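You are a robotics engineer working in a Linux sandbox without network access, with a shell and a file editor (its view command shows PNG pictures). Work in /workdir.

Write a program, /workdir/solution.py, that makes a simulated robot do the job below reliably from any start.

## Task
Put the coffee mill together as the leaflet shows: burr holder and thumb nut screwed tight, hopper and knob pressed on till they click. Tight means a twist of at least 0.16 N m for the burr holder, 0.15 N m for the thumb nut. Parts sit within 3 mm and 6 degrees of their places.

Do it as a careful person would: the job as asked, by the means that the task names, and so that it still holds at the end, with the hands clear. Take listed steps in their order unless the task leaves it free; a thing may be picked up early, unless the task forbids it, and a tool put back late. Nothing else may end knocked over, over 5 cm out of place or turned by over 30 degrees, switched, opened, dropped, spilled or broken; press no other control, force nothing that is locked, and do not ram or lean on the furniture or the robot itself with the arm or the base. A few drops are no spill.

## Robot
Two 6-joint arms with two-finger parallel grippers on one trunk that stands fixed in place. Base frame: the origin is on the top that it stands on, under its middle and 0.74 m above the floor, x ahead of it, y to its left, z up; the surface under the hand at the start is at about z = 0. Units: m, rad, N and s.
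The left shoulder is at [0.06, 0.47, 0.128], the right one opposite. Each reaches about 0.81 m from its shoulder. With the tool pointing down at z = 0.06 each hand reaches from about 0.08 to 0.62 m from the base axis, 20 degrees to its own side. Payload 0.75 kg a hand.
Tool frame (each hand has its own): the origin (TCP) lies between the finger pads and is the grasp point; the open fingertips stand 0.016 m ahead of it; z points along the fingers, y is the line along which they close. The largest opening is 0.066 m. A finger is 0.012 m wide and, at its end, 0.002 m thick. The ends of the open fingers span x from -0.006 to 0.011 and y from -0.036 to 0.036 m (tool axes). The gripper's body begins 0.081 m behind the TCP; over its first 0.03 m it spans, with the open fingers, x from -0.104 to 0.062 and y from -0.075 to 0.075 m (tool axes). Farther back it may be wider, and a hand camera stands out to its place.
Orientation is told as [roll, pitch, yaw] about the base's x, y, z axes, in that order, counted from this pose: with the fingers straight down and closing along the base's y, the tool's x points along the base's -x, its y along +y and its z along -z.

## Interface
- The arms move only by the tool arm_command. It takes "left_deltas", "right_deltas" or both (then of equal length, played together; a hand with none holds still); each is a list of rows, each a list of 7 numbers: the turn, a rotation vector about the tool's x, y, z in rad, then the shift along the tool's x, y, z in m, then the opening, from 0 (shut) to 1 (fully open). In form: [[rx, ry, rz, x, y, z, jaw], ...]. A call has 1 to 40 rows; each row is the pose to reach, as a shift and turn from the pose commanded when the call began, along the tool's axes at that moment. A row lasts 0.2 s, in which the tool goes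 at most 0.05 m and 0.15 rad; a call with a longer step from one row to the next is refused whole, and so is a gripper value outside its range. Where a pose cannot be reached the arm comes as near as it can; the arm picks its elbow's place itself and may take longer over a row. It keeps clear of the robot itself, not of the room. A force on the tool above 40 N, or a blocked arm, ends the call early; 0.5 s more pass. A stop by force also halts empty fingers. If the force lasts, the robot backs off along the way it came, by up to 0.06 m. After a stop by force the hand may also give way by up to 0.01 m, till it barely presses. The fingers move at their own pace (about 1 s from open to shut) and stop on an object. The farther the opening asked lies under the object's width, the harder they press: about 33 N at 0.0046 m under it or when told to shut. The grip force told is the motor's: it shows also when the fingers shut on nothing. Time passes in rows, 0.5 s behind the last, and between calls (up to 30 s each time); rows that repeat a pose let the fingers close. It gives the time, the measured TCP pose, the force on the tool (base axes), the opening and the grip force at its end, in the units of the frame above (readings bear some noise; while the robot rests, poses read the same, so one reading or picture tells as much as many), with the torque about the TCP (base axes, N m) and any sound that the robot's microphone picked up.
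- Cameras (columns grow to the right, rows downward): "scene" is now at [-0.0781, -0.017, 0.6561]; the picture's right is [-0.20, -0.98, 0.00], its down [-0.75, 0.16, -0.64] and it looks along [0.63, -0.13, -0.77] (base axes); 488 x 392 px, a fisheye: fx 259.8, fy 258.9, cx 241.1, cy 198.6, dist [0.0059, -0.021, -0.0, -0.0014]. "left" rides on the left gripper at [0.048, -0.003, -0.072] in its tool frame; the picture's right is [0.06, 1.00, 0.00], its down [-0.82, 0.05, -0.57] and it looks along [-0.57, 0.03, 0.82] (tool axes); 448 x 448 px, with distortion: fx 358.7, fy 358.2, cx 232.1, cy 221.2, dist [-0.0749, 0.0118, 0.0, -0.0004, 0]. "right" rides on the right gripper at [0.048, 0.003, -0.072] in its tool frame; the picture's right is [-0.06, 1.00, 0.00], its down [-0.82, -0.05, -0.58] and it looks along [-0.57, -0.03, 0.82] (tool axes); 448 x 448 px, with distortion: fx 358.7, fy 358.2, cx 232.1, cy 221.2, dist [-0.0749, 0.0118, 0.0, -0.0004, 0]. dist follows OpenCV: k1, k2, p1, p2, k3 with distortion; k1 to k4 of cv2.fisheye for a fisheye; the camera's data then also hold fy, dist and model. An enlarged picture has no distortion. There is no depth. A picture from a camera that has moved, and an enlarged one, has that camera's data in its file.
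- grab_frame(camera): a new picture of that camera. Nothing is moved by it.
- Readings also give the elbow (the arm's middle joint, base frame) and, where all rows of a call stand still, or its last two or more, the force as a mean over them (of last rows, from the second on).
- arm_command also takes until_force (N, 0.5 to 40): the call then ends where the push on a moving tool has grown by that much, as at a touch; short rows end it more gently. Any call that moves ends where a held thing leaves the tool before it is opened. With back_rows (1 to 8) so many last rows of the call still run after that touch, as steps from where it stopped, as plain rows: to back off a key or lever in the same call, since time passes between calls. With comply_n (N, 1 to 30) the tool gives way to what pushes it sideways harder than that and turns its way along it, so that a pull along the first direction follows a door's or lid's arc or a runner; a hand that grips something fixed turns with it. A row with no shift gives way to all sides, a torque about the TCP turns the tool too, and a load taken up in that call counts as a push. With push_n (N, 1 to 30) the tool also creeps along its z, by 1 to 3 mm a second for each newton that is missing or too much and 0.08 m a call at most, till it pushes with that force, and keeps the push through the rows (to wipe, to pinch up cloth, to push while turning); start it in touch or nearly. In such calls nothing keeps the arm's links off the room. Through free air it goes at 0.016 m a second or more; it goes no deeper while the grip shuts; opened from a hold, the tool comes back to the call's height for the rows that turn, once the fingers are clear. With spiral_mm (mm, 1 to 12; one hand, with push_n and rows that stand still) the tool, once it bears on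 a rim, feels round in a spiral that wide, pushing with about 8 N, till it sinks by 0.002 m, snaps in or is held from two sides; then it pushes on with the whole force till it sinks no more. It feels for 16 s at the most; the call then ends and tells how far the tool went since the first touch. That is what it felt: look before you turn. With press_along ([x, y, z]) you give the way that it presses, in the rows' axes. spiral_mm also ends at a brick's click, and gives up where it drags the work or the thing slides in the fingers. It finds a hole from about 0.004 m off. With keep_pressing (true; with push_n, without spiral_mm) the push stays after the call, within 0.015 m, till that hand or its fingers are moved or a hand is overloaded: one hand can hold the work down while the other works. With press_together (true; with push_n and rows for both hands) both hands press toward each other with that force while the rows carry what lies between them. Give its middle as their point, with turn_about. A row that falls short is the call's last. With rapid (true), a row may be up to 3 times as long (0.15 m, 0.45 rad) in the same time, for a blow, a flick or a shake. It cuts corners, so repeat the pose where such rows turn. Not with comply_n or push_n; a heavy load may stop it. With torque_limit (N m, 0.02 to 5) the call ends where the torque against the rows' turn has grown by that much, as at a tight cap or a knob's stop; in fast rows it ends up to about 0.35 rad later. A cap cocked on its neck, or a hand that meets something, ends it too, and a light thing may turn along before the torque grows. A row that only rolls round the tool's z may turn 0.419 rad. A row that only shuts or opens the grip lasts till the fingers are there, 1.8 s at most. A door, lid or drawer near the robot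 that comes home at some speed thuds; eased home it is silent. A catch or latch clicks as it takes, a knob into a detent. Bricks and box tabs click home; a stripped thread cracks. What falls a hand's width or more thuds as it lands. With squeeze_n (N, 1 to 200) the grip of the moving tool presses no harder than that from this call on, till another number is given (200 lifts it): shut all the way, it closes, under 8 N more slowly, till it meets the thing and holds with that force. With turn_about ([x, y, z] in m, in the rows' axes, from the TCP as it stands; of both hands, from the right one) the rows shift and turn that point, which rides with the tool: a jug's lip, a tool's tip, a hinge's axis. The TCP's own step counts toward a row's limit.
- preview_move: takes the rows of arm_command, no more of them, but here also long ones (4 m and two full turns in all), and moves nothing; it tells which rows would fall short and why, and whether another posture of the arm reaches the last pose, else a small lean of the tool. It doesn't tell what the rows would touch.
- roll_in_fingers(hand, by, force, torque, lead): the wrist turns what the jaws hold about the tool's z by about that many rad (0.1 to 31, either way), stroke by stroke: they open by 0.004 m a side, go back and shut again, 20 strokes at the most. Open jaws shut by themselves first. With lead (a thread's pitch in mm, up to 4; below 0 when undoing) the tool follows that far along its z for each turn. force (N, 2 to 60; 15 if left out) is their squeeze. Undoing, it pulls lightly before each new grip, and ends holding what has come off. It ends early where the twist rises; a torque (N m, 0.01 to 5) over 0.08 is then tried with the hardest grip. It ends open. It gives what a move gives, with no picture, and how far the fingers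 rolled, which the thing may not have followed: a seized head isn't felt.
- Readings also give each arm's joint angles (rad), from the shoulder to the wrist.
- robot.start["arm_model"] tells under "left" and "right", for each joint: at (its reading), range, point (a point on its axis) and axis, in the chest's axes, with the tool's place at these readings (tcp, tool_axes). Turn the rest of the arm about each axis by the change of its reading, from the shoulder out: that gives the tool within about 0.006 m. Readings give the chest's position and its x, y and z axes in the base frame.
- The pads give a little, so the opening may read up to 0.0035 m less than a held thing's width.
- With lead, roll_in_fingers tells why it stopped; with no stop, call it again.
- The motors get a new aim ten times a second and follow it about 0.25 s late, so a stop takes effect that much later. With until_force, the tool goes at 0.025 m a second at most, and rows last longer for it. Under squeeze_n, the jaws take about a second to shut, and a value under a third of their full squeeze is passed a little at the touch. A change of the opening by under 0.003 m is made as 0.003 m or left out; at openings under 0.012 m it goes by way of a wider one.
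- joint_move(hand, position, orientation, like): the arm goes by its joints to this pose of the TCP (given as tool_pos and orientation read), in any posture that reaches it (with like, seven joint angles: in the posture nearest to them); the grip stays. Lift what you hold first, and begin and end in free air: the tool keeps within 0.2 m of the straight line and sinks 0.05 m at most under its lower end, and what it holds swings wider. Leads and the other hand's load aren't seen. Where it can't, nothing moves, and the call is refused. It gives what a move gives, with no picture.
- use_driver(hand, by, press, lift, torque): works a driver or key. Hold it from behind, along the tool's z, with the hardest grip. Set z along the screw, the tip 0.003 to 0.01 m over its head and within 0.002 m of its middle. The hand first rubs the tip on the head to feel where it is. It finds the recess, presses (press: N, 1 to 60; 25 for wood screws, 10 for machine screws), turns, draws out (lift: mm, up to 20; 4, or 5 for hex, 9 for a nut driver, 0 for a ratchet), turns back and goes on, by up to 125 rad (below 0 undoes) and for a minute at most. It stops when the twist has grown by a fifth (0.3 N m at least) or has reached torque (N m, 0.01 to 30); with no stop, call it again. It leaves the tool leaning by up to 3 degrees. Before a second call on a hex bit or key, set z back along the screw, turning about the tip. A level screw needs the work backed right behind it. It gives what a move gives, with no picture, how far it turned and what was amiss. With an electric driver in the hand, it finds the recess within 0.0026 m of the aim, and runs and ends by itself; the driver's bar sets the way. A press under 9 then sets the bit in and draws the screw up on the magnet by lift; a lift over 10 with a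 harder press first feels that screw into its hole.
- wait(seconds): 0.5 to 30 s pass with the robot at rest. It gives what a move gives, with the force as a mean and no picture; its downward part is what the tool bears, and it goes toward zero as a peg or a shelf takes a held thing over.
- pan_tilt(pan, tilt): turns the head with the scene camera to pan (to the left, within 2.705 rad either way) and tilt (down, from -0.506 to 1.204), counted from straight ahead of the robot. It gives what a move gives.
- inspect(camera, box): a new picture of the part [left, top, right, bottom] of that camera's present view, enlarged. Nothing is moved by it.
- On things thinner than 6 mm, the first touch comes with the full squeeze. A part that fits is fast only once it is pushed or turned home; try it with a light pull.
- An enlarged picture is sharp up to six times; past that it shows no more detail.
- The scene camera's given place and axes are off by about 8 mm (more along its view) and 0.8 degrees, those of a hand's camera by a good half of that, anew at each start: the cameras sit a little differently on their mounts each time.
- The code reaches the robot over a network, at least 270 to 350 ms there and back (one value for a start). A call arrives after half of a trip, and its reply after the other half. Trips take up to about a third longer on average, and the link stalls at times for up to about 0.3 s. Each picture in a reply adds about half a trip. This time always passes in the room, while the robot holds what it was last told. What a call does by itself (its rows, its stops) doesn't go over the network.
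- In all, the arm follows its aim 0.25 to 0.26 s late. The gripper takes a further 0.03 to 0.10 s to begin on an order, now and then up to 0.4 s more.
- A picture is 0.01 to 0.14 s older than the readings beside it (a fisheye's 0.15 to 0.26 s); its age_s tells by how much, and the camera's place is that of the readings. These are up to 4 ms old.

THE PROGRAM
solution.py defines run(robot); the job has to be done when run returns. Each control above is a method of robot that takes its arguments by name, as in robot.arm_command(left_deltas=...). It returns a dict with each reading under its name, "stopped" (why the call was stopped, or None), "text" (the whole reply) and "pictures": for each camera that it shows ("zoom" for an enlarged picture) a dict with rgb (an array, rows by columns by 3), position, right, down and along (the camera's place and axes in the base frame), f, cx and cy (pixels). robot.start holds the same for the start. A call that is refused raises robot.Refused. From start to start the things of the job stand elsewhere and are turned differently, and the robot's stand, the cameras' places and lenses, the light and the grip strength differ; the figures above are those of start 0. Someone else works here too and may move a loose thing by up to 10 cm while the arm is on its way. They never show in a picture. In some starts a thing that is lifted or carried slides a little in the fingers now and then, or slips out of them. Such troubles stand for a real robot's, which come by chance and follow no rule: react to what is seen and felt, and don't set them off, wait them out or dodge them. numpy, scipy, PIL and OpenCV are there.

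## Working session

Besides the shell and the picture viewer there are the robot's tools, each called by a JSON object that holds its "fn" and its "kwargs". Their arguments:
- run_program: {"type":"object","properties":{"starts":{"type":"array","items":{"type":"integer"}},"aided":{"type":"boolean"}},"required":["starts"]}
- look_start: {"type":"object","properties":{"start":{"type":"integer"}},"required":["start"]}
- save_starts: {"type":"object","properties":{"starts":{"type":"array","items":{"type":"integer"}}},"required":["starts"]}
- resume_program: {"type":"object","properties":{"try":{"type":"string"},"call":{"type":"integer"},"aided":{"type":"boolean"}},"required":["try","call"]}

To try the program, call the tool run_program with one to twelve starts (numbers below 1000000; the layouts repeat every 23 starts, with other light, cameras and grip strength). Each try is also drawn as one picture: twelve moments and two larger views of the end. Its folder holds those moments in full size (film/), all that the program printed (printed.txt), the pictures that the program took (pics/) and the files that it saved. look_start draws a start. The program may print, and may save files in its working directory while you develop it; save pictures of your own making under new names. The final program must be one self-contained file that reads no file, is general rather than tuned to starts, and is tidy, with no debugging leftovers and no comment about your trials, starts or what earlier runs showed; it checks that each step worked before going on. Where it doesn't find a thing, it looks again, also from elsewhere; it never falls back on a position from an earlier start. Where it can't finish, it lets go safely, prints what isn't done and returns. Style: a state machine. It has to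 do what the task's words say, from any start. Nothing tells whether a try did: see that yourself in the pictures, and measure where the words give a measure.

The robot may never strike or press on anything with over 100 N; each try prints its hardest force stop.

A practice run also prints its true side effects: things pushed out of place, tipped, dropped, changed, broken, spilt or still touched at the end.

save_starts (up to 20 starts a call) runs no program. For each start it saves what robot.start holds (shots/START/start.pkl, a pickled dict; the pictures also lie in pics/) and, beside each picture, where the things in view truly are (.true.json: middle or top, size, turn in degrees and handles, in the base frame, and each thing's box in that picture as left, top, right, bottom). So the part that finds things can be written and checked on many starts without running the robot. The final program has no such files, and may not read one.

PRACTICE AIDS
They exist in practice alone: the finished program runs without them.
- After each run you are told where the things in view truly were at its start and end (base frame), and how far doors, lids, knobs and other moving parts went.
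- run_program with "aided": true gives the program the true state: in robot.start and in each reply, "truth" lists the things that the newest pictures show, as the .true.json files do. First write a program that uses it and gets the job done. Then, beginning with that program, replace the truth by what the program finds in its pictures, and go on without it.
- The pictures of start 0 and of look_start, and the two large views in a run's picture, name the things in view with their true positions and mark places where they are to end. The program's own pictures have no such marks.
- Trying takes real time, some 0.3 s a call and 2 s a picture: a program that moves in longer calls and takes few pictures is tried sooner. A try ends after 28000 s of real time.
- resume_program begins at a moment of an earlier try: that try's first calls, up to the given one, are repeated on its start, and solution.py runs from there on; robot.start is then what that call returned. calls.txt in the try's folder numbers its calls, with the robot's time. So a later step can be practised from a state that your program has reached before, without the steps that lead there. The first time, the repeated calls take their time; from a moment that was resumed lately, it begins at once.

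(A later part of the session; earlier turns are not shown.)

```bash
cd /workdir; cat src/50_bench* src/60_finder*
```

```text
# ---------------------------------------------------------------- parts

@dataclass
class Spec:
    """How a part is held and where it goes, in mm and degrees. Heights on the base are those of the part's foot."""
    tips: float  # height of the fingertips on the part
    width: float  # between the pads when it is held
    opening: float  # of the fingers on their way to it
    base: str  # the part that it goes on
    marks: tuple  # the parts to see it against
    gates: tuple  # heights at which it has to be lined up
    rest: float  # height when it is put on
    seat: float  # height when it is fastened
    skew: float = 90  # how far the grip may be turned from the part's x
    key: float = 0  # it fits every so many degrees (0: any way round)
    period: float = 0  # it looks the same every so many degrees (0: it is round)
    x: float = 0  # of its place on the base
    sag: float = 4  # how far it may lean before it is fastened


SPECS = {
    'jar': Spec(63, 48.5, 66, '', (), (2,), 0, 0),
    'holder': Spec(18.5, 48.6, 66, 'jar', ('jar',), (72,), 65, 59, skew=50, period=180),
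    'spindle': Spec(40, 9.5, 36, 'holder', ('holder',), (29,), 17, 17, period=90),
    'ring': Spec(13.5, 38.4, 54, 'holder', ('holder', 'spindle'), (100, 29), 17, 17, skew=35, key=180, period=180),
    'hopper': Spec(30, 57.8, 66, 'holder', ('holder', 'spindle'), (100, 58, 33), 18.3, 17.2),
    'crank': Spec(3, 17.9, 40, 'spindle', ('hopper', 'spindle'), (83, 70), 58, 58, skew=0, key=90, period=360, sag=12),
    'nut': Spec(3.5, 22.6, 38, 'spindle', ('hopper', 'crank', 'spindle'), (83,), 76, 70, sag=6),
    'knob': Spec(17, 26.6, 48, 'crank', ('crank',), (26,), 10, 6.3, x=79.6, sag=6),
}


class Part(Frame):
    """A part of the mill. It hangs on nothing while it lies about, else on a tool or on its base."""

    def __init__(self, belief, name, base):
        super().__init__(belief, None, Pose(), slack())
        self.name, self.spec, self.base, self.taken_at, self.fitted = name, SPECS[name], base, None, False
        self.width, self.height = self.spec.width * MM, SHAPES[name].cloud[:, 2].max()

    def found(self, pose, doubt):
        self.shape = SHAPES[self.name]
        self.place(None, pose, doubt)

    def forget(self):
        self.shape = None
        self.place(None, self.pose(), slack())

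    def cloud(self):
        return self.pose().world(SHAPES[self.name].cloud)

    def shake(self, share=1.0):
        """Allows for how it may have shifted since the last look."""
        if self.parent is None or self.fitted and self.name == 'jar':
            self.loosen(share * slack(0.3, 0, 0, 0.5))
        elif self.fitted:
            self.loosen(share * (slack(0.05, 0, 0.15, 0.7) if self.name in ('spindle', 'crank') else slack(spin=0.3)))
        else:
            self.loosen(share * slack(0.25, 0.3, 0.4, 0.5))

    def seating(self):
        """Its pose over its place on the base."""
        return (self.base.pose().inverse() @ self.pose()).shifted([-self.spec.x * MM, 0, 0])

    def over_place(self, height, spin):
        return self.base.pose() @ Pose(about_z(spin), (self.spec.x * MM, 0, height))

    def grip(self, spin, pitch=0.0, aside=0.0):
        """The tool's pose on the part; aside shifts the pads along the tool's x."""
        middle = (self.spec.tips + 4 + 5 * np.sin(pitch)) * MM * UP
        return hand_pose(middle, spin, pitch) @ Pose(p=(-aside, 0, 4 * MM - TIP))

    def may_grip(self, spin):
        return abs(wrap(spin, np.pi)) <= self.spec.skew * DEG + 1e-6


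# ------------------------------------------------------ handling the parts

LEAST_AGREEMENT, GOOD_AGREEMENT = 0.5, 0.68
WORK_AREA_DEPTH = 0.48


class Bench:
    """Two arms, the belief about the parts, and the ways to look at, take and carry them."""

    def __init__(self, robot):
        self.link, self.belief = Link(robot), Belief()
        self.arms = self.link.arms = [Arm(self.belief, self.link, side) for side in ('left', 'right')]
        self.spot, self.parts = Frame(self.belief, None, Pose(), slack()), {}
        for name, spec in SPECS.items():
            self.parts[name] = Part(self.belief, name, self.parts.get(spec.base, self.spot))
        self.rims = np.zeros((0, 3))

    def other(self, arm):
        return self.arms[arm is self.arms[0]]

    def loose_parts(self):
        return [part for part in self.parts.values() if part.parent is None]

    # Looking

    def confirm(self, view, part, shares=(0, 10)):
        """Fits the part to the picture, if need be allowing that it, its supports or the camera have moved."""
        best = before = self.belief.snapshot()
        needed = LEAST_AGREEMENT
        for share in shares:
            moved = part
            while isinstance(moved, Part):
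                moved.shake(share)
                moved = moved.parent
            if view.camera.parent:
                view.camera.parent.loosen(share / 6 * PLAY)
            score = view.seek(part)
            dev_score(part, score)  #DEV
            if score >= needed:
                best, needed = self.belief.snapshot(), score + 0.08
            self.belief.restore(before)
            if score > GOOD_AGREEMENT:
                break
        self.belief.restore(best)
        return best is not before

    def find_spin(self, view, part):
        """Tries the part at every turn about its axis, and takes the one that the picture shows."""
        start, scores = part.value, []
        spins = np.arange(0, part.spec.period, 2) * DEG
        for spin in spins:
            part.value = start @ Pose(about_z(spin))
            _, pixels, normals = view.edges(part, 3.0)
            scores.append(view.match(pixels[None], normals, view.grain)[0] if len(pixels) > 10 else 0)
        spin = wrap(spins[np.argmax(scores)], part.spec.period * DEG)
        dev_spin(part, spin, scores)  #DEV
        part.value = start
        if max(scores) > max(scores[:3] + scores[-2:]) + 0.01:
            part.value = start @ Pose(about_z(spin))
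            part.loosen(slack(0.5, 0, 0, 4))
            view.fit([part])

    def study(self, arm, parts, margin=6 * MM):
        """Looks at these parts with the arm's camera and corrects the belief; gives those that were seen."""
        view = arm.camera.look(np.vstack([part.cloud() for part in parts]), margin)
        for part in self.parts.values():
            part.shake()
        seen = [part for part in parts if self.confirm(view, part)]
        dev_view(self, view, parts)  #DEV
        return seen

    def calibrate_camera(self, arm):
        """Finds where the camera sits on the hand, from the fingers in its picture."""
        view, start, results = arm.camera.look(), self.belief.snapshot(), []
        for depth in (0, 8 * MM, -8 * MM, 15 * MM, -15 * MM):
            arm.camera.nudge(np.r_[depth * arm.camera.nominal.axis, 0, 0, 0])
            results.append((view.seek(arm.tool, tries=6), self.belief.snapshot()))
            dev_score(arm.tool, results[-1][0])  #DEV
            self.belief.restore(start)
            if results[-1][0] > 0.93:
                break
        score, best = max(results, key=lambda result: result[0])
        if score < LEAST_AGREEMENT:
            raise Trouble(f'the {arm.side} camera does not show its fingers')
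        self.belief.restore(best)
        dev_view(self, view, [arm.tool])  #DEV

    def looking_pose(self, arm, point, yaw, down, distance):
        """The tool's pose at which the camera looks at point, towards yaw and so far below the horizon."""
        tilt = np.arcsin(-arm.camera.nominal.axis[0])
        R = hand_pose(point, yaw, np.pi / 2 - down - tilt).R
        return self.within_reach(arm, Pose(R, point - R @ arm.camera.value.world([0, 0, distance])))

    # Moving

    def obstacles(self, *skipped):
        clouds = [body.pose().world(body.shape.cloud) for body in self.belief.bodies() if body not in skipped]
        return np.vstack([self.rims, *clouds])

    def moving_cloud(self, arm):
        """The hand and its load, in the tool's frame."""
        load = [arm.load.value.world(arm.load.shape.cloud)] if arm.load else []
        return np.vstack([arm.tool.shape.cloud[::2], *load])

    def within_reach(self, arm, pose):
        """The pose, drawn towards the arm's shoulder as far as it has to be."""
        inwards = level(bearing(arm.shoulder - pose.p))
        for back in np.arange(0, 0.2, 0.005):
            if all(arm.angles_for(pose.shifted((back - spare) * inwards)) is not None for spare in (3 * MM, 0)):
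                return pose.shifted(back * inwards)
        raise Trouble(f'the {arm.side} hand cannot get near {np.round(pose.p, 3)}')

    def travel(self, arm, goal):
        """Takes the tool to goal by the lowest arch that keeps clear of the parts and the other hand."""
        start, cloud, others = arm.tool.pose(), self.moving_cloud(arm), cKDTree(self.obstacles(arm.tool, arm.load))
        if np.linalg.norm(goal.p - start.p) < 3 * MM and np.allclose(goal.R, start.R, atol=0.02):
            return

        def gap(pose):
            return min(0.03, others.query(pose.world(cloud), distance_upper_bound=0.03)[0].min())

        ends, ways = [(end.p, gap(end) - 3 * MM) for end in (start, goal)], []
        for height in max(start.p[2], goal.p[2]) + np.arange(0, 0.13, 0.025):
            try:
                corners = [self.within_reach(arm, end.shifted((height - end.p[2]) * UP))
                           for end in (start, goal) if end.p[2] < height - 8 * MM]
            except Trouble:
                continue
            path = arm.path([*corners, goal], 0.03)
            spare = min(gap(pose) - min(0.025, *(room + 0.2 * np.linalg.norm(pose.p - p) for p, room in ends))
                        for pose in map(arm.tool_at, path))
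            ways.append((spare, path))
            if spare > 0:
                break
        spare, path = max(ways, key=lambda way: way[0], default=(-1, None))
        dev_log(self, 'travel', arm.side, len(ways), round(spare * 1000, 1), ps(goal))  #DEV
        if spare < -12 * MM:
            raise Trouble(f'the {arm.side} hand has no free way to {np.round(goal.p, 3)}')
        arm.follow(path)

    def withdraw(self, arm):
        """Draws the hand straight out from among the parts."""
        tool, others = arm.tool.pose(), self.obstacles(arm.load, *(a.tool for a in self.arms))
        near = others[np.linalg.norm((others - tool.p)[:, :2], axis=1) < 0.05]
        if len(near) and arm.is_level():
            arm.go(tool.shifted(-0.055 * tool.axis), push=0)
        elif len(near):
            rise = near[:, 2].max() + 14 * MM - tool.world(self.moving_cloud(arm))[:, 2].min()
            if rise > 3 * MM:
                arm.go(self.within_reach(arm, tool.shifted(rise * UP)), step=0.01, push=0)

    def move(self, arm, goal):
        """Travels to goal; a change between a level and a downward hand is made beside the work."""
        if arm.is_level() != (goal.axis[2] > -0.4):
            yaw = -50 * DEG * arm.sign
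            stages = [hand_pose(arm.shoulder * [1, 1, 0] + 0.27 * level(yaw) + 0.22 * UP, yaw, 35 * DEG),
                      level_pose(arm.shoulder * [1, 1, 0] + 0.34 * level(yaw) + 0.2 * UP, yaw, 0)]
            here, there = stages[::-1] if arm.is_level() else stages
            self.travel(arm, here)
            arm.swing(arm.angles_for(there))
        self.travel(arm, goal)

    def rest(self, arm):
        self.move(arm, hand_pose((0.32, 0.3 * arm.sign, 0.25), -0.6 * arm.sign))

    def watch(self, arm):
        """Takes the hand to where its camera sees the mill from the side."""
        arm.jaw, middle = 1.0, self.spot.pose().p + 0.1 * UP
        self.move(arm, self.looking_pose(arm, middle, bearing(middle - arm.shoulder), 20 * DEG, 0.27))

    # Taking and letting go

    def plan_grip(self, part, arms):
        """The arm, and its tool's pose on the part, that take it with room to spare and within reach."""
        pose, cloud = part.pose().upright(), hand_shape(part.spec.opening * MM).cloud
        others = cKDTree(self.obstacles(part, *(arm.tool for arm in self.arms)))
        rise, options = max(0.025, part.height - part.spec.tips * MM + 8 * MM), []
        for spin in filter(part.may_grip, np.arange(0, 360, 15) * DEG):
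            for pitch in np.array([0, 15, 30]) * DEG:
                grip = part.grip(spin, pitch, 2 * MM)
                points = (pose @ grip).world(cloud)
                gap = min(others.query(points + z * UP, distance_upper_bound=0.02)[0].min() for z in (0, rise / 2))
                cost = (max(0, 15 * MM - gap) / (4 * MM)) ** 2 + pitch / (12 * DEG)
                cost += max(0, points[:, 0].max() - WORK_AREA_DEPTH) / 0.02
                for arm in arms if gap > 4.5 * MM else ():
                    out = (pose.p - arm.shoulder)[:2]
                    turned = abs(wrap(pose.yaw + spin - bearing(out)))
                    options.append((cost + 0.3 * turned + np.linalg.norm(out) / 0.08, arm, grip))
        for _, arm, grip in sorted(options, key=lambda option: option[0]):
            spare = 8 * MM * level(bearing(pose.p - arm.shoulder))
            angles = [arm.angles_for((pose @ grip).shifted(shift)) for shift in (0, rise * UP + spare)]
            if all(q is not None and abs(q[5]) < ROLL_RANGE for q in angles):
                return arm, grip
        raise Trouble(f'no hand can take the {part.name}')

    def over_part(self, part, grip, clear):
        """The tool's pose above its grip on the part, the fingertips this far over the part's top."""
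        return (part.pose().upright() @ grip).shifted((part.height - part.spec.tips * MM + clear) * UP)

    def hover(self, arm, part, grip, clear=0.04):
        arm.jaw = part.spec.opening * MM / FULL_OPENING
        self.move(arm, self.within_reach(arm, self.over_part(part, grip, clear)))

    def take(self, arm, part, grip):
        """From above the part: lines the fingers up, lowers them round it and shuts them."""
        arm.go(self.over_part(part, grip, 6 * MM))
        for _ in range(3):
            if not self.study(arm, [part]):
                if part.parent is None:
                    part.forget()
                raise Trouble(f'the {part.name} is not under the {arm.side} hand')
            goal = self.over_part(part, grip, 6 * MM)
            if np.linalg.norm((goal.p - arm.tool.pose().p)[:2]) < 1.5 * MM:
                break
            arm.go(goal)
        arm.go(part.pose().upright() @ grip, step=0.008)
        self.study(arm, [part])
        self.shut_on(arm, part, grip)

    def shut_on(self, arm, part, grip):
        arm.settle(part.pose().upright() @ grip)
        dev_miss(self, arm, part.pose().upright() @ grip, 'grip')  #DEV
        arm.open(0)
        dev_log(self, 'width', part.name, arm.width, self.link.reply[arm.side + '_gripper_force'])  #DEV
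        if abs(arm.width - part.width) > 2.5 * MM:
            arm.open(part.spec.opening * MM)
            raise Trouble(f'the {arm.side} hand has missed the {part.name}')
        arm.load = part

    def let_go(self, arm, base, opening=None):
        """Takes the strain off the held part and opens the fingers; from now on it hangs on base."""
        part = arm.load
        arm.press(0)
        arm.load = None
        if part.parent is arm.tool:
            part.attach(base, slack())
        part.loosen(slack(0.7, 0.7, 0.7, 2))
        arm.open(opening or part.spec.opening * MM)


# ------------------------------------------------------ finding the parts

TRAY_FLOOR, TRAY_RIM, TRAY_AREA = 4 * MM, 12 * MM, 0.18 ** 2
TABLE = (0.0, -0.55), (0.6, 0.55)
SURE_AGREEMENT, FIRST_DOUBT = 0.58, slack(3, 0.2, 0.1, 5)
COLOURS = {'jar': (117, 112, 101), 'holder': (32, 33, 29), 'spindle': (88, 85, 69), 'ring': (144, 137, 114),
           'hopper': (78, 30, 17), 'crank': (98, 98, 92), 'nut': (79, 67, 19), 'knob': (84, 58, 32)}


def colour_distance(seen, known):
    """How far a colour is from a known one; light and camera alone make up to about 1.5."""
    a, b = (np.log(np.array([r / g, b / g, r + g + b])) for r, g, b in np.add([seen, known], 4.0))
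    return np.linalg.norm((a - b) / np.r_[0.11 + 0.17 * np.abs(b[:2]), 0.5])


class Finder:
    """Finds the trays and the loose parts, with the head's camera or a hand's."""

    def __init__(self, bench):
        self.bench, self.belief, self.head, self.outlines = bench, bench.belief, None, []

    def aim_head(self):
        link = self.bench.link
        link.call('pan_tilt', pan=-0.2, tilt=1.0)
        picture = link.call('grab_frame', camera='scene')['pictures']['scene']
        self.head = Camera(self.belief, link, 'scene', None, Pose(), picture, slack(8, 10, 0.8, 0.8))

    def find_trays(self):
        view = self.head.look()
        red, green, blue = np.moveaxis(view.smooth, 2, 0)
        mask = (green > 1.2 * red + 3) & (green > 1.15 * blue + 3)
        self.outlines = []
        for contour in cv2.findContours(mask.astype(np.uint8), cv2.RETR_EXTERNAL, cv2.CHAIN_APPROX_NONE)[0]:
            pixels = cv2.convexHull(contour)[:, 0].astype(float)
            area = cv2.contourArea(view.on_level(pixels, TRAY_RIM)[:, :2].astype(np.float32))
            if 0.6 * TRAY_AREA < area < 1.5 * TRAY_AREA:
                self.outlines.append((view, pixels))
        dev_view(self.bench, view, [])  #DEV

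    def trays(self):
        """The corners of each tray's rim."""
        boxes = [cv2.boxPoints(cv2.minAreaRect(view.on_level(pixels, TRAY_RIM)[:, :2].astype(np.float32)))
                 for view, pixels in self.outlines]
        return [np.c_[box, np.full(4, TRAY_RIM)] for box in boxes]

    def rims(self):
        """Points along the outer and the inner edge of the trays' rims."""
        squares = [tray.mean(0) + share * (tray - tray.mean(0)) for tray in self.trays() for share in (1, 0.94)]
        return np.vstack([np.zeros((0, 3))] + [between(s[i - 1], s[i], 4 * MM) for s in squares for i in range(4)])

    def floor(self, point):
        inside = any(cv2.pointPolygonTest(tray[:, :2].astype(np.float32), tuple(point[:2]), False) > 0
                     for tray in self.trays())
        return TRAY_FLOOR if inside else 0.0

    def survey(self):
        """Looks the trays over with the head's camera, then the table, tile by tile, till all parts are found."""
        trays = [tray.mean(0) for tray in self.trays()]
        table = [np.array([x, y, 0]) for y in (-0.12, 0.12, -0.36, 0.36) for x in (0.34, 0.14)]
        for number, middle in enumerate(trays + table):
            if number >= len(trays) and all(part.shape for part in self.bench.loose_parts()):
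                break
            self.review(self.head.look(middle + circle(0.14, 0.02, 0.05)[0]))

    def scout(self, part):
        """Looks for a part that the head does not show with the hands' cameras, from above."""
        bench = self.bench
        for arm in bench.arms:
            for x, y in ((0.36, 0.28), (0.33, 0.08), (0.14, 0.14)):
                if part.shape is None:
                    point = np.array([x, y * arm.sign, 0])
                    bench.move(arm, bench.looking_pose(arm, point, bearing(point - arm.shoulder), 65 * DEG, 0.33))
                    self.review(arm.camera.look())
            bench.rest(arm)

    def review(self, view):
        """Confirms the loose parts that the picture should show, and searches it for the missing ones."""
        bench = self.bench
        for part in bench.loose_parts():
            if part.shape and view.share_shown(part) > 0.7 and not self.recognise(view, part):
                part.forget()
        finds = [(self.trial(view, part, pose), part, pose)
                 for part in bench.loose_parts() if not part.shape for pose in self.hunt(view, part)]
        dev_finds(bench, finds)  #DEV
        for score, part, pose in sorted(finds, key=lambda find: -find[0]):
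            apart = cKDTree(bench.obstacles()).query(pose.world(SHAPES[part.name].cloud))[0].mean() > 8 * MM
            if score > SURE_AGREEMENT and apart and not part.shape:
                part.found(pose, FIRST_DOUBT)
                self.recognise(view, part)
        dev_view(bench, view, bench.loose_parts())  #DEV

    def recognise(self, view, part):
        seen = self.bench.confirm(view, part)
        if seen and part.spec.period:
            self.bench.find_spin(view, part)
        return seen

    def trial(self, view, part, pose):
        """How well the part agrees with the picture near this pose; the belief stays as it was."""
        before = self.belief.snapshot()
        part.found(pose, FIRST_DOUBT)
        score = view.seek(part, tries=2) if view.share_shown(part) > 0.8 else 0.0
        if score > LEAST_AGREEMENT:
            score -= 0.1 * max(0, colour_distance(view.colour(part), COLOURS[part.name]) - 1.5)
            score -= 0.15 * (part.name in ('nut', 'knob'))  # so few edges are easily mistaken
        part.forget()
        self.belief.restore(before)
        return score

    def hunt(self, view, part):
        """The few poses on the table at which the part's edges fit the picture best."""
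        shape, grain, finds = SHAPES[part.name], cv2.GaussianBlur(view.grain, (0, 0), 1.5), []
        turns = [about_z(yaw * DEG) for yaw in range(0, 360, 8 if part.spec.period == 360 else 360)]
        for us, vs in product(*(np.array_split(np.arange(0, size, 4.0), 4) for size in view.size)):
            places = view.on_level(np.array(list(product(us, vs))), TRAY_FLOOR / 2)
            places = places[np.all((places[:, :2] > TABLE[0]) & (places[:, :2] < TABLE[1]), axis=1)]
            for R in turns if len(places) else ():
                pose = Pose(R, places.mean(0))
                eye = pose.local(view.pose().p)
                points, tangents = shape.outline(eye, 4 * MM)
                keep = np.flatnonzero(~shape.hides(points, eye))
                keep = keep[::len(keep) // 50 + 1]
                pixels = view.pixel((places[:, None] + points[keep] @ R.T).reshape(-1, 3)).reshape(len(places), -1, 2)
                scores = view.match(pixels, view.normals(pose, points[keep], tangents[keep])[1], grain)
                finds.append((scores.max(), Pose(R, places[scores.argmax()])))
        poses = []
        for _, pose in sorted(finds, key=lambda find: -find[0]):
            if len(poses) < 3 and all(np.linalg.norm(pose.p - other.p) > 8 * MM for other in poses):
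                poses.append(Pose(pose.R, (*pose.p[:2], self.floor(pose.p))))
        return poses
```

```bash
cd /workdir; cat src/70_job*
```

```text
# --------------------------------------------------------------- the job

@dataclass
class Thread:
    pitch: float  # mm
    push: float  # N, while it runs
    hold: float  # N, while it is tightened; this keeps the jar from turning on the table
    opening: float  # mm, between the strokes


THREADS = {'holder': Thread(4, 13, 26, 62), 'nut': Thread(1, 2, 2, 36)}
SEAT_TWIST, TIGHT_TWIST = 0.18, 0.23
MOST_SETBACKS = 8
PIN = np.array([SPECS['knob'].x * MM, 0, 0])
State = Enum('State', 'START SEARCH CALIBRATE PREPARE PICK INSERT CHECK FASTEN RECOVER FINISH GIVE_UP END')


class Job:
    """The state machine. Each state is a method that gives the next state or raises Trouble."""

    def __init__(self, robot):
        self.bench = Bench(robot)
        self.finder, self.link, self.parts = Finder(self.bench), self.bench.link, self.bench.parts
        self.to_do, self.uncalibrated = list(self.parts.values()), list(self.bench.arms)
        self.worker, self.helper = self.bench.arms
        self.state, self.failed, self.setbacks, self.grip, self.fastened = State.START, None, 0, None, False

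    @property
    def part(self):
        return self.to_do[0]

    def run(self):
        while self.state is not State.END:
            dev_state(self)  #DEV
            try:
                self.state = getattr(self, self.state.name.lower())()
            except Trouble as trouble:
                if self.state is not State.RECOVER and self.state is not State.GIVE_UP:
                    self.failed = self.state
                self.state = self.retry(State.RECOVER, trouble)

    def retry(self, state, reason):
        """Goes on with this state after a setback, unless there have been too many."""
        print(f'{self.state.name.lower()}: {reason}')
        dev_log(self.bench, 'TROUBLE', reason)  #DEV
        self.setbacks += 1
        if self.state is State.GIVE_UP:
            return State.END
        return state if self.setbacks <= MOST_SETBACKS else State.GIVE_UP

    # States

    def start(self):
        """Takes the hands out of the head's view and finds the trays."""
        for arm in self.bench.arms:
            arm.swing(arm.q)
        for arm in self.bench.arms:
            self.bench.rest(arm)
        if self.finder.head is None:
            self.finder.aim_head()
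        self.finder.find_trays()
        return State.SEARCH

    def search(self):
        """Finds the loose parts."""
        for arm in self.bench.arms:
            self.bench.rest(arm)
        self.finder.survey()
        if self.part.shape is None:
            self.finder.scout(self.part)
        if self.part.shape is None:
            raise Trouble(f'the {self.part.name} is nowhere to be seen')
        return State.CALIBRATE if self.uncalibrated else State.PREPARE

    def calibrate(self):
        """Learns where each hand and its camera truly are, then picks the place to build the mill."""
        bench = self.bench
        while self.uncalibrated:
            arm = self.uncalibrated[0]
            bench.calibrate_camera(arm)
            known = [part for part in bench.loose_parts() if part.shape]
            nearest = min(known, key=lambda part: np.linalg.norm(part.pose().p - arm.shoulder)).pose().p
            group = [part for part in known if np.linalg.norm(part.pose().p - nearest) < 0.16]
            group.sort(key=lambda part: -part.width)
            middle = np.mean([part.pose().p for part in group], 0)
            for aside, down in ((0, 70), (-70, 60), (70, 60)):
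                yaw = bearing(middle - arm.shoulder) + aside * DEG
                bench.travel(arm, bench.looking_pose(arm, middle, yaw, down * DEG, 0.26))
                if not bench.study(arm, group, 0.03):
                    raise Trouble(f'the {arm.side} camera shows none of the parts')
            bench.rest(arm)
            self.uncalibrated.pop(0)
        bench.rims = self.finder.rims()
        others = cKDTree(bench.obstacles(*(arm.tool for arm in bench.arms))[:, :2])
        spots = np.array([(x, y, 0) for x in (160, 155, 150, 145) for y in range(-30, 31, 10)]) * MM
        cost = np.linalg.norm(spots - (0.16, 0, 0), axis=1) + 5 * np.maximum(0.04 - others.query(spots[:, :2])[0], 0)
        bench.spot.place(None, Pose(p=spots[cost.argmin()]), slack())
        return State.PREPARE

    def prepare(self):
        """Chooses the hand for the part; the other one watches. Nut and knob need the crank where it can get at it."""
        bench, part = self.bench, self.part
        if part.shape is None:
            return State.SEARCH
        self.worker, self.grip = bench.plan_grip(part, [self.worker] if part.parent else bench.arms)
        self.helper, self.fastened = bench.other(self.worker), False
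        bench.watch(self.helper)
        if part.name == 'nut' and part.parent is None:
            self.aim_crank(self.parts['crank'], bearing(self.helper.shoulder - self.parts['jar'].pose().p))
        elif part.name == 'knob' and part.parent is None:
            self.aim_crank(self.parts['nut'], 0.0)
        return State.PICK

    def pick(self):
        """Goes over the part, makes sure that nothing has been moved, and takes it."""
        bench, arm, part = self.bench, self.worker, self.part
        known = [loose for loose in bench.loose_parts() if loose.shape]
        bench.hover(arm, part, self.grip)
        self.finder.review(arm.camera.look())
        gone = [loose.name for loose in known if loose.shape is None]
        if gone:
            return self.retry(State.SEARCH, f'not in its place any more: {", ".join(gone)}')
        grip = bench.plan_grip(part, [arm])[1]
        bench.hover(arm, part, grip)
        part.taken_at = part.pose() if part.parent is None else part.taken_at
        bench.take(arm, part, grip)
        part.attach(arm.tool, slack(1, 0.5, 0.8, 2))
        bench.study(arm, [part])
        return State.INSERT

    def insert(self):
        """Carries the part to the mill, lines it up with both cameras and lowers it into its place."""
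        bench, arm, part, spec = self.bench, self.worker, self.part, self.part.spec
        bench.withdraw(arm)
        spin = self.choose_spin()
        bench.travel(arm, self.holding(spec.gates[0] * MM + 14 * MM, spin))
        part.loosen(slack(2, 2, 4, 4))
        if part.name == 'crank':
            part.base.loosen(slack(spin=15))
        if not self.look():
            raise Trouble(f'the {part.name} is not to be seen in the {arm.side} hand')
        self.link.heard = ''
        for gate in spec.gates:
            self.line_up((gate + 3) * MM, spin)
            if gate != spec.gates[-1]:
                self.lower((gate - 3) * MM, spin)
        for height in between(np.array(spec.gates[-1] + 3.0), np.array(spec.rest - 0.5), 5.5)[1:]:
            self.lower(height * MM, spin)
        bench.let_go(arm, part.base)
        part.loosen(slack(0, 1.5, spec.sag / 3))
        bench.withdraw(arm)
        return State.CHECK

    def check(self):
        """Looks how the part sits, and decides whether to take it again, fasten it or go on."""
        part, spec = self.part, self.part.spec
        if part.parent is not part.base:
            return State.PREPARE
        if not self.look():
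            part.forget()
            raise Trouble(f'the {part.name} is not on the mill')
        if spec.period:
            self.bench.find_spin(self.worker.camera.look(part.cloud(), 6 * MM), part)
        seating = part.seating()
        height, aside = seating.p[2] / MM, np.linalg.norm(seating.p[:2]) / MM
        dev_log(self.bench, 'SEATING', part.name, self.fastened, ps(seating))  #DEV
        caught = self.fastened or spec.seat < spec.rest and height < spec.rest - 2 and aside < 6
        amiss = aside > (30 if part.name == 'jar' else 2.5) or height > spec.rest + 2.5 or seating.lean > spec.sag * DEG
        if amiss and not caught:
            return self.retry(State.PREPARE, f'the {part.name} does not sit right')
        if self.fastened and height > spec.seat + 2:
            self.fastened = False
            raise Trouble(f'the {part.name} stands {height - spec.seat:.1f} mm over its seat')
        if spec.seat < spec.rest and not self.fastened:
            return State.FASTEN
        self.note_fitted(self.to_do.pop(0))
        self.setbacks, self.fastened = 0, False
        return State.PREPARE if self.to_do else State.FINISH

    def fasten(self):
        {'holder': self.screw, 'hopper': self.press_hopper, 'nut': self.screw_nut, 'knob': self.pinch_knob}[
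            self.part.name]()
        self.fastened = True
        return State.CHECK

    def recover(self):
        """Frees the hands after a setback; only a part on its way to the mill stays in the fingers."""
        for arm in (self.worker, self.helper):
            if arm.load and self.failed is not State.INSERT:
                self.bench.let_go(arm, arm.load.base)
            elif not arm.load:
                arm.open(FULL_OPENING if arm.is_level() else max(arm.width, self.part.spec.opening * MM))
            self.bench.withdraw(arm)
        if self.uncalibrated:
            return State.START
        if not self.to_do:
            return State.FINISH
        return State.INSERT if self.worker.load else State.CHECK

    def finish(self):
        """Takes the hands away and has a last look at the whole mill."""
        outer = [self.parts[name] for name in ('hopper', 'holder', 'jar', 'crank', 'nut', 'knob')]
        seen = set()
        for arm in (self.helper, self.worker):
            self.bench.watch(arm)
            seen.update(self.bench.study(arm, outer))
        for arm in self.bench.arms:
            self.bench.rest(arm)
        missing = [part.name for part in outer if part not in seen]
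        print(f'Not seen in place at the end: {", ".join(missing)}' if missing else 'The mill is put together.')
        return State.END

    def give_up(self):
        """Says what is left to do, puts a held part back and takes the hands away."""
        print('Not done:', ', '.join(part.name for part in self.to_do) or 'the last look')
        bench, arm = self.bench, self.worker
        if arm.load and self.failed is State.INSERT:
            goal = arm.load.taken_at @ arm.load.value.inverse()
            bench.withdraw(arm)
            bench.travel(arm, bench.within_reach(arm, goal.shifted(0.04 * UP)))
            arm.go(goal, step=0.008, push=0)
        if arm.load:
            bench.let_go(arm, None)
        for arm in (self.worker, self.helper):
            bench.withdraw(arm)
            bench.rest(arm)
        return State.END

    # Putting a part on

    def look(self, arms=None):
        """Looks at the part and at what it goes on; tells whether the part was seen."""
        parts = [self.parts[name] for name in self.part.spec.marks] + [self.part]
        return any([self.part in self.bench.study(arm, parts) for arm in arms or (self.helper, self.worker)])

    def holding(self, height, spin):
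        """The tool's pose that holds the part at this height over its place."""
        return self.part.over_place(height, spin) @ self.part.value.inverse()

    def choose_spin(self):
        """The part's turn on its base at which the hand's camera looks across the helper's view."""
        spec, arm = self.part.spec, self.worker
        spins = np.arange(0, 360, spec.key or 15) * DEG
        for spin in sorted(spins, key=lambda s: self.holding(0, s).R[0, 0]):
            angles = [arm.angles_for(self.holding(height * MM, spin)) for height in (spec.gates[0] + 16, spec.seat)]
            if all(q is not None and abs(q[5]) < ROLL_RANGE - 0.2 for q in angles):
                return spin
        raise Trouble(f'the {arm.side} hand cannot bring the {self.part.name} to the mill')

    def line_up(self, height, spin):
        for attempt in range(6):
            self.worker.go(self.holding(height, spin), step=0.01)
            self.worker.settle(self.holding(height, spin), 0.5 * MM)
            self.look()
            seating = self.part.seating()
            dev_log(self.bench, 'line_up', round(height / MM), ps(seating), 'want', round(spin / DEG))  #DEV
            error = max(np.linalg.norm(seating.p[:2]) / (0.45 * MM), seating.lean / (1.2 * DEG),
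                        abs(wrap(seating.yaw - spin)) / (2 * DEG) * bool(self.part.spec.key))
            if error < 1 + 0.25 * attempt:
                return
        raise Trouble(f'the {self.part.name} will not line up')

    def lower(self, height, spin):
        self.worker.go(self.holding(height, spin), step=0.003, push=0)
        self.look([self.helper])
        dev_log(self.bench, 'lower', round(height / MM, 1), ps(self.part.seating()), dev_force(self.bench, self.worker))  #DEV
        if self.part.seating().p[2] > height + 4 * MM:
            raise Trouble(f'the {self.part.name} does not go in')

    def note_fitted(self, part):
        """A fitted part sits true on its base; only the jar may stand anywhere, and the crank sags at first."""
        seating = part.seating()
        across, lean = {'jar': (100, 0.05), 'spindle': (0.3, 0.5), 'crank': (0.3, 20)}.get(part.name, (0.2, 0.2))
        part.tie(Pose(seating.upright().R, np.array([part.spec.x, 0, part.spec.seat]) * MM), slack(across, 0.1, lean, 90))
        part.fitted = True

    # Fastening

    def grip_for_turning(self, part, angle):
        """The wrist's roll and the grip on a part of the mill from which it can best be turned clockwise by angle."""
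        arm, pose = self.worker, part.pose().upright()
        spins = filter(part.may_grip, np.arange(0, 360, 5) * DEG)
        options = [(arm.angles_for(pose @ grip), grip) for grip in map(part.grip, spins)]
        options = [(arm.roll_sign * q[5], grip) for q, grip in options if q is not None and abs(q[5]) < ROLL_RANGE]
        if not options:
            raise Trouble(f'the {arm.side} hand cannot reach the {part.name}')
        return min(options, key=lambda option: abs(option[0] + angle / 2))

    def take_on_mill(self, part, grip):
        self.bench.hover(self.worker, part, grip, 0.02)
        self.bench.take(self.worker, part, grip)

    def aim_crank(self, handle, heading):
        """Turns the spindle, by the crank's hub or by the nut, till the crank points this way."""
        bench, arm, crank, spindle = self.bench, self.worker, self.parts['crank'], self.parts['spindle']
        for _ in range(3):
            angle = wrap(crank.pose().yaw - heading)
            if abs(angle) < 7 * DEG:
                return
            self.take_on_mill(handle, self.grip_for_turning(handle, angle)[1])
            before = arm.rolled
            arm.roll(np.clip(before + angle, -ROLL_RANGE, ROLL_RANGE) - before, 0.15, 0.12)
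            spindle.nudge([0, 0, 0, 0, 0, before - arm.rolled])
            spindle.loosen(slack(0, 0, 1, 3))
            bench.let_go(arm, spindle)
            self.note_fitted(handle)
            crank.loosen(slack(0, 0.3, 2))
            bench.withdraw(arm)
            for eye in (self.helper, arm):
                bench.study(eye, [self.parts['hopper'], crank])
        raise Trouble('the crank does not turn')

    def screw(self):
        """Screws the part down stroke by stroke till the twist rises at its seat, and tightens it."""
        bench, arm, part, thread = self.bench, self.worker, self.part, THREADS[self.part.name]
        self.take_on_mill(part, self.grip_for_turning(part, 2 * ROLL_RANGE)[1])
        for _ in range(int((part.spec.rest - part.spec.seat) / thread.pitch) + 6):
            turns_left, before = (part.seating().p[2] / MM - part.spec.seat) / thread.pitch, arm.rolled
            arm.press(thread.push)
            seated = arm.roll(ROLL_RANGE - 0.1 - before, 0.3 if turns_left > 2 else 0.08, SEAT_TWIST)
            dev_log(bench, 'stroke', seated, round(turns_left, 2), round(arm.rolled - before, 2), dev_force(bench, arm))  #DEV
            tight = seated and self.tighten(thread)
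            turned = arm.rolled - before
            part.nudge([0, 0, -np.clip(turned / (2 * np.pi), 0, max(turns_left, 0)) * thread.pitch * MM, 0, 0, -turned])
            part.loosen(slack(spin=10 if seated else 2))
            self.parts['jar'].loosen(slack(3 if seated else 1))
            self.parts['spindle'].loosen(slack(0, 0, 0.5, 6 if seated else 3))
            bench.let_go(arm, part.base, thread.opening * MM)
            if tight:
                return bench.withdraw(arm)
            roll, grip = self.grip_for_turning(part, 2 * ROLL_RANGE)
            arm.roll(roll - arm.rolled)
            if not self.look():
                raise Trouble(f'the {part.name} is not on its thread')
            dev_log(bench, 'regrip', ps(part.seating()))  #DEV
            bench.shut_on(arm, part, grip)
        raise Trouble(f'the {part.name} does not come tight')

    def tighten(self, thread):
        """Turns on very slowly; tells whether the part has held more than the twist that makes it tight."""
        arm = self.worker
        room = min(0.6, ROLL_RANGE + 0.05 - arm.rolled)
        if room < 0.1:
            return False
        arm.press(thread.hold)
        before = arm.rolled  #DEV
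        tight = arm.roll(room, 0.02, TIGHT_TWIST)
        dev_log(self.bench, 'tighten', tight, round(arm.rolled - before, 3), dev_force(self.bench, arm))  #DEV
        return tight

    def press_hopper(self):
        """Presses on the hopper's rim with the fingertips, harder and harder, till it clicks."""
        arm, part = self.worker, self.part

        def on_rim(clear):
            return hand_pose(part.pose().world((part.height + clear + TIP) * UP), self.setbacks * 0.7 % np.pi)

        arm.open(52 * MM)
        arm.go(on_rim(4 * MM))
        self.look()
        arm.settle(on_rim(2 * MM))
        arm.go(on_rim(-0.5 * MM), step=0.002, push=0)
        for force in (8, 16, 19, 22, 25, 28, 31, 34):
            if not self.clicked():
                arm.press(force)
                dev_log(self.bench, 'press', force, dev_force(self.bench, arm), self.link.heard)  #DEV
        arm.press(0)
        self.bench.withdraw(arm)
        if not self.clicked():
            raise Trouble('the hopper has not clicked')

    def clicked(self):
        return 'snap' in self.link.heard or 'click' in self.link.heard

    def reach_crank(self, pose_at, opening, parts):
        """Brings the helper's level fingers to the crank's end; pose_at gives their pose so far short of it."""
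        arm = self.helper
        arm.jaw = opening / FULL_OPENING
        self.bench.move(arm, pose_at(0.06))
        for short in (0.04, 0.032):
            if self.parts['crank'] not in self.bench.study(arm, parts):
                raise Trouble(f'the {arm.side} camera does not show the crank')
            arm.go(pose_at(short))
        arm.go(pose_at(0), step=0.008)
        self.bench.study(arm, parts)
        arm.settle(pose_at(0), 1 * MM)
        dev_miss(self.bench, arm, pose_at(0), 'level')  #DEV

    def screw_nut(self):
        """The helper's fingers stand on both sides of the crank's end, so that the spindle cannot turn along."""
        crank = self.parts['crank']

        def beside_disc(short):
            out = crank.pose().yaw
            return level_pose(crank.pose().world(PIN + 8 * MM * UP) + short * level(out), out + np.pi, 0)

        self.reach_crank(beside_disc, 36 * MM, [self.parts['hopper'], crank])
        self.screw()
        self.helper.open(FULL_OPENING)
        self.bench.withdraw(self.helper)
        crank.loosen(slack(0, 0.5, 3))
        self.bench.watch(self.helper)

    def pinch_knob(self):
        """The helper squeezes knob and crank together between its fingers, which puts no load on the mill."""
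        crank, knob, arm = self.parts['crank'], self.part, self.helper

        def round_knob(short):
            out = crank.pose().yaw + arm.sign * np.pi / 2
            middle = crank.pose().world(PIN + (knob.spec.seat * MM + knob.height + 1 * MM) / 2 * UP)
            return level_pose(middle + (short + 5 * MM) * level(out), out + np.pi, arm.sign * np.pi / 2)

        self.bench.rest(self.worker)
        self.reach_crank(round_knob, FULL_OPENING, [crank, knob])
        arm.open(0)
        dev_log(self.bench, 'pinch', arm.width, self.link.heard)  #DEV
        arm.open(FULL_OPENING)
        self.bench.withdraw(arm)
        knob.loosen(slack(0.3, 2, 1))
        self.bench.watch(self.worker)
        if not self.clicked():
            raise Trouble('the knob has not clicked')


def run(robot):
    Job(robot).run()
```

```bash
cd /workdir; cat dev/hooks.py dev/build.py dev/ed.py dev/lib.py dev/l dev/show.py dev/err.py dev/track.py; nproc; free -g
```

```text
from PIL import Image
import pickle, time, os, glob, traceback
np.set_printoptions(precision=2,suppress=True,linewidth=200)
NAMES={'coffee mill jar':'jar','burr holder':'holder','mill spindle':'spindle','ring burr':'ring','mill hopper':'hopper','mill crank':'crank','thumb nut':'nut','crank knob':'knob'}
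def truth_pose(t):
    p=np.array([*t['centre'][:2],t['foot_top_z'][0]]); R=about_z(t['yaw']*DEG)
    if t['name']=='mill crank': p=p-R[:,0]*0.0404
    return Pose(R,p)
def draw(view,bodies,scale=1):
    im=cv2.resize(view.rgb,None,fx=scale,fy=scale,interpolation=cv2.INTER_CUBIC)
    for b in bodies:
        if b.shape is None: continue
        _,uv,_=view.edges(b,max(2,7/scale))
        for u,v in (uv+0.5)*scale-0.5: cv2.circle(im,(int(round(u*4)),int(round(v*4))),3,(0,255,255),-1,cv2.LINE_AA,2)
    return Image.fromarray(im)
DEV=dict(calls=0,views=0,scores=[],truth={},seen={})
def dev_log(bench,*a):
    with open('log.txt','a') as f: print(f"[{DEV['calls']:3d} {bench.link.reply['t']:6.1f}]",*a,file=f)
def ps(p):
    return f"{np.round(p.p*1000,1).tolist()} lean {np.round(np.degrees(p.axis[:2]),1).tolist()} yaw {np.degrees(p.yaw):.1f}"
class _P(pickle.Pickler):
    def persistent_id(self,o):
        if isinstance(o,type) and o.__name__ in globals() and globals()[o.__name__] is o: return ('c',o.__name__)
        if isinstance(o,State): return ('e',o.name)
        if o is DEV.get('robot') and o is not None: return ('r',)
        if isinstance(o,Spec): return ('p',[n for n,s in SPECS.items() if s is o][0])
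        if isinstance(o,np.ndarray) and o.ndim==3 and o.size>100000: return ('n',)
        if isinstance(o,np.ndarray) and o.ndim==2 and o.size>100000: return ('n',)
        if isinstance(o,Shape):
            for n,s in SHAPES.items():
                if s is o: return ('s',n)
            return ('h',2*abs(o.lines[0][0][1])+0.00014)
class _U(pickle.Unpickler):
    def persistent_load(self,i):
        k=i[0]
        return globals()[i[1]] if k=='c' else SHAPES[i[1]] if k=='s' else State[i[1]] if k=='e' else SPECS[i[1]] if k=='p' else None if k=='n' else hand_shape(i[1]) if k=='h' else DEV.get('robot')
def save(o,name):
    with open(name,'wb') as f: _P(f).dump(o)
def load(name):
    with open(name,'rb') as f: return _U(f).load()
def dev_score(part,score): DEV['scores'].append(f"{getattr(part,'name','hand')}:{score:.2f}")
def dev_spin(part,spin,scores): DEV['scores'].append(f"spin({part.name}):{np.degrees(spin):.0f}/{max(scores):.2f}/{np.median(scores):.2f}")
def dev_finds(bench,finds):
    DEV['finds']=finds
    if finds: dev_log(bench,'finds',' '.join(f"{p.name}:{s:.2f}@{q.p[0]*1000:.0f},{q.p[1]*1000:.0f}" for s,p,q in sorted(finds,key=lambda f:-f[0]) if s>0.45))
def dev_view(bench,view,bodies):
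    DEV['views']+=1
    tag=f"v{DEV['views']:03d}_{view.camera.name[0]}_{'-'.join(getattr(b,'name','hand') for b in bodies)}"
    os.makedirs('views',exist_ok=True)
    save((bench,view,cv2.imencode('.png',view.rgb)[1].tobytes(),dict(DEV['seen'])),'views/'+tag+'.pkl')
    dev_log(bench,'   ',tag[:6],' '.join(DEV['scores'])); DEV['scores'].clear()
def load_view(name):
    b,v,png,v_truth=load(name); v.rgb=cv2.imdecode(np.frombuffer(png,np.uint8),1); v.__dict__.pop('grain',None); v.truth=v_truth
    v.smooth=cv2.GaussianBlur(v.rgb.astype(np.float32),(0,0),0.8); return b,v
def dev_state(job):
    DEV['robot']=job.link.robot; name=job.to_do[0].name if job.to_do else '-'
    dev_log(job.bench,'STATE',job.state.name,name,job.worker.side,f'cpu {time.process_time():.0f}')
    save((job,{k:DEV[k] for k in('calls','views')}),f"cp_{DEV['calls']:04d}_{job.state.name}_{name}.pkl")
    if DEV.get('stop') and DEV['stop'](job): job.state=State.END; raise StopIteration
def dev_miss(b,arm,g,tag=''):
    t=arm.tool.pose(); dev_log(b,'miss',tag,arm.side,(t.p-g.p)*1000,np.degrees(turn_vector(t.R@g.R.T)),dev_force(b,arm))
def dev_force(b,arm):
    r=b.link.reply; s=arm.side
    return f"F {np.round(r.get(s+'_mean force',r[s+'_wrist_force']),1).tolist()} T {r[s+'_wrist_torque']}"
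_call=Link.call
def _counted(self,name,**kw):
    DEV['calls']+=1
    r=_call(self,name,**kw)
    if r.get('truth') and r.get('pictures'):
        DEV['seen']={NAMES[t['name']]:t for t in r['truth'] if t['name'] in NAMES}; DEV['truth'].update(DEV['seen'])
    with open('replies.txt','a') as f: f.write(f"--- {DEV['calls']} {name} { {k:(v if 'deltas' not in k else len(v)) for k,v in kw.items()} }\n{r['text']}\n")
    if r.get('stopped') or r.get('heard'):
        with open('log.txt','a') as f: print(f"[{DEV['calls']:3d}] stopped:",r.get('stopped'),'heard:',r.get('heard'),file=f)
    return r
Link.call=_counted
def resume(robot,run,call,state=''):
    DEV['robot']=robot
    job,d=load(sorted(glob.glob(f'/workdir/runs/{run}*/cp_{call:04d}_{state}*.pkl'),key=os.path.getmtime)[-1]); DEV.update(d)
    job.link.robot=robot
    return job
def run(robot):
    DEV['robot']=robot
    try: (resume(robot,*DEV['resume']) if 'resume' in DEV else Job(robot)).run()
    except StopIteration: pass
"""build.py [exp.py]  -> solution.py (dev build with hooks);  build.py final -> clean build"""
import sys,glob,re
final=len(sys.argv)>1 and sys.argv[1]=='final'
parts=[open(f).read() for f in sorted(glob.glob('/workdir/src/[0-9]*.py'))]
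s=''.join(parts)
if final:
    s=''.join(l for l in s.splitlines(True) if '#DEV' not in l)
    s=re.sub(r'\n{4,}','\n\n\n',s).rstrip()+'\n'
else:
    s+='\n'+open('/workdir/dev/hooks.py').read()
    for a in sys.argv[1:]:
        s+='\n'+(open(a).read() if a.endswith('.py') else a+'\n')
compile(s,'solution.py','exec')
open('/workdir/solution.py','w').write(s)
print(len(s.splitlines()),'lines')
def sub(f,a,b,n=1):
    s=open(f).read(); assert s.count(a)>=1,(f,a); assert n==0 or s.count(a)==n,(f,a,s.count(a)); open(f,'w').write(s.replace(a,b))
def span(f,a,b,new):
    s=open(f).read(); assert s.count(a)==1,(a,s.count(a)); i=s.index(a); j=s.index(b,i+1) if b else len(s); open(f,'w').write(s[:i]+new+s[j:])
G,S,B,A,N,F,J=['/workdir/src/'+x for x in '10_geometry.py 20_shapes.py 30_belief.py 40_arm.py 50_bench.py 60_finder.py 70_job.py'.split()]
import glob,pickle,json,sys
exec(''.join(open(f).read() for f in sorted(glob.glob('/workdir/src/[1-8]*.py'))),globals())
exec(open('/workdir/dev/hooks.py').read(),globals())
#!/bin/bash
# l RUN [grep -v pattern] [width]
cat /workdir/runs/$1*/log.txt | sed 's/  */ /g' | grep -v -E "${2:-zzzz}" | cut -c1-${3:-170}
"""show.py size cols run:view[r] ...   (r = raw)"""
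exec(open('/workdir/dev/lib.py').read())
from PIL import ImageDraw
size,cols=int(sys.argv[1]),int(sys.argv[2]); ims=[]
for a in sys.argv[3:]:
    d,a=a.split(':'); d=glob.glob(f'/workdir/runs/{d}')[0] if glob.glob(f'/workdir/runs/{d}') else glob.glob(f'/workdir/runs/{d}*')[0]
    n=int(''.join(c for c in a if c.isdigit())); f=glob.glob(f'{d}/views/v{n:03d}_*.pkl')[0]
    b,v=load_view(f); names=[k for k in os.path.basename(f)[:-4].split('_')[2].split('-') if k]
    bodies=[] if 'r' in a else [v.camera.parent if k=='hand' else b.parts[k] for k in names]
    if 'h' in a: bodies+=[x.tool for x in b.arms]
    v.rgb=(255*(v.rgb/255.)**0.7).astype(np.uint8)
    im=draw(v,bodies,size/v.rgb.shape[1])
    if v.pose().R[2,1]>0.8: im=im.rotate(180)
    ImageDraw.Draw(im).text((2,2),os.path.basename(d)+' '+os.path.basename(f)[:-4],fill=(255,255,0)); ims.append(im)
out=Image.new('RGB',(size*cols,size*((len(ims)+cols-1)//cols)))
for i,im in enumerate(ims): out.paste(im,(i%cols*size,i//cols*size))
out.save('/tmp/m.png')
"""err.py run v0 v1 parts : belief minus truth per view"""
exec(open('/workdir/dev/lib.py').read())
for f in sorted(glob.glob(f'/workdir/runs/{sys.argv[1]}/views/*.pkl')):
    n=int(os.path.basename(f)[1:4])
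    if int(sys.argv[2])<=n<=int(sys.argv[3]):
        b,v,_,T=load(f); o=[]
        for k in sys.argv[4:]:
            p=b.parts[k]; c=p.cloud(); c=(c.min(0)+c.max(0))/2
            o.append(f"{k} {np.round(c*1000,1).tolist()}"+(f" T{np.round(np.array(T[k]['centre'])*1000).astype(int).tolist()} {T[k]['tilt']}" if k in T else ''))
        print(os.path.basename(f)[:6],' | '.join(o))
"""track.py run name... : truth of the parts at each view where it changed"""
exec(open('/workdir/dev/lib.py').read())
d=glob.glob(f'/workdir/runs/{sys.argv[1]}')[0]; last={}
for f in sorted(glob.glob(d+'/views/*.pkl')):
    T=load(f)[3]
    for n in sys.argv[2:]:
        if n in T:
            t=T[n]; s=np.array([*np.array(t['centre'])*1000,t['tilt'],t['yaw']/10])
            if n not in last or np.abs(s-last[n]).max()>2.5: last[n]=s; print(os.path.basename(f)[:6],n,t['centre'],t['yaw'],t['tilt'])
2
               total        used        free      shared  buff/cache   available
Mem:               3           0           3           0           0           3
Swap:              0           0           0
```

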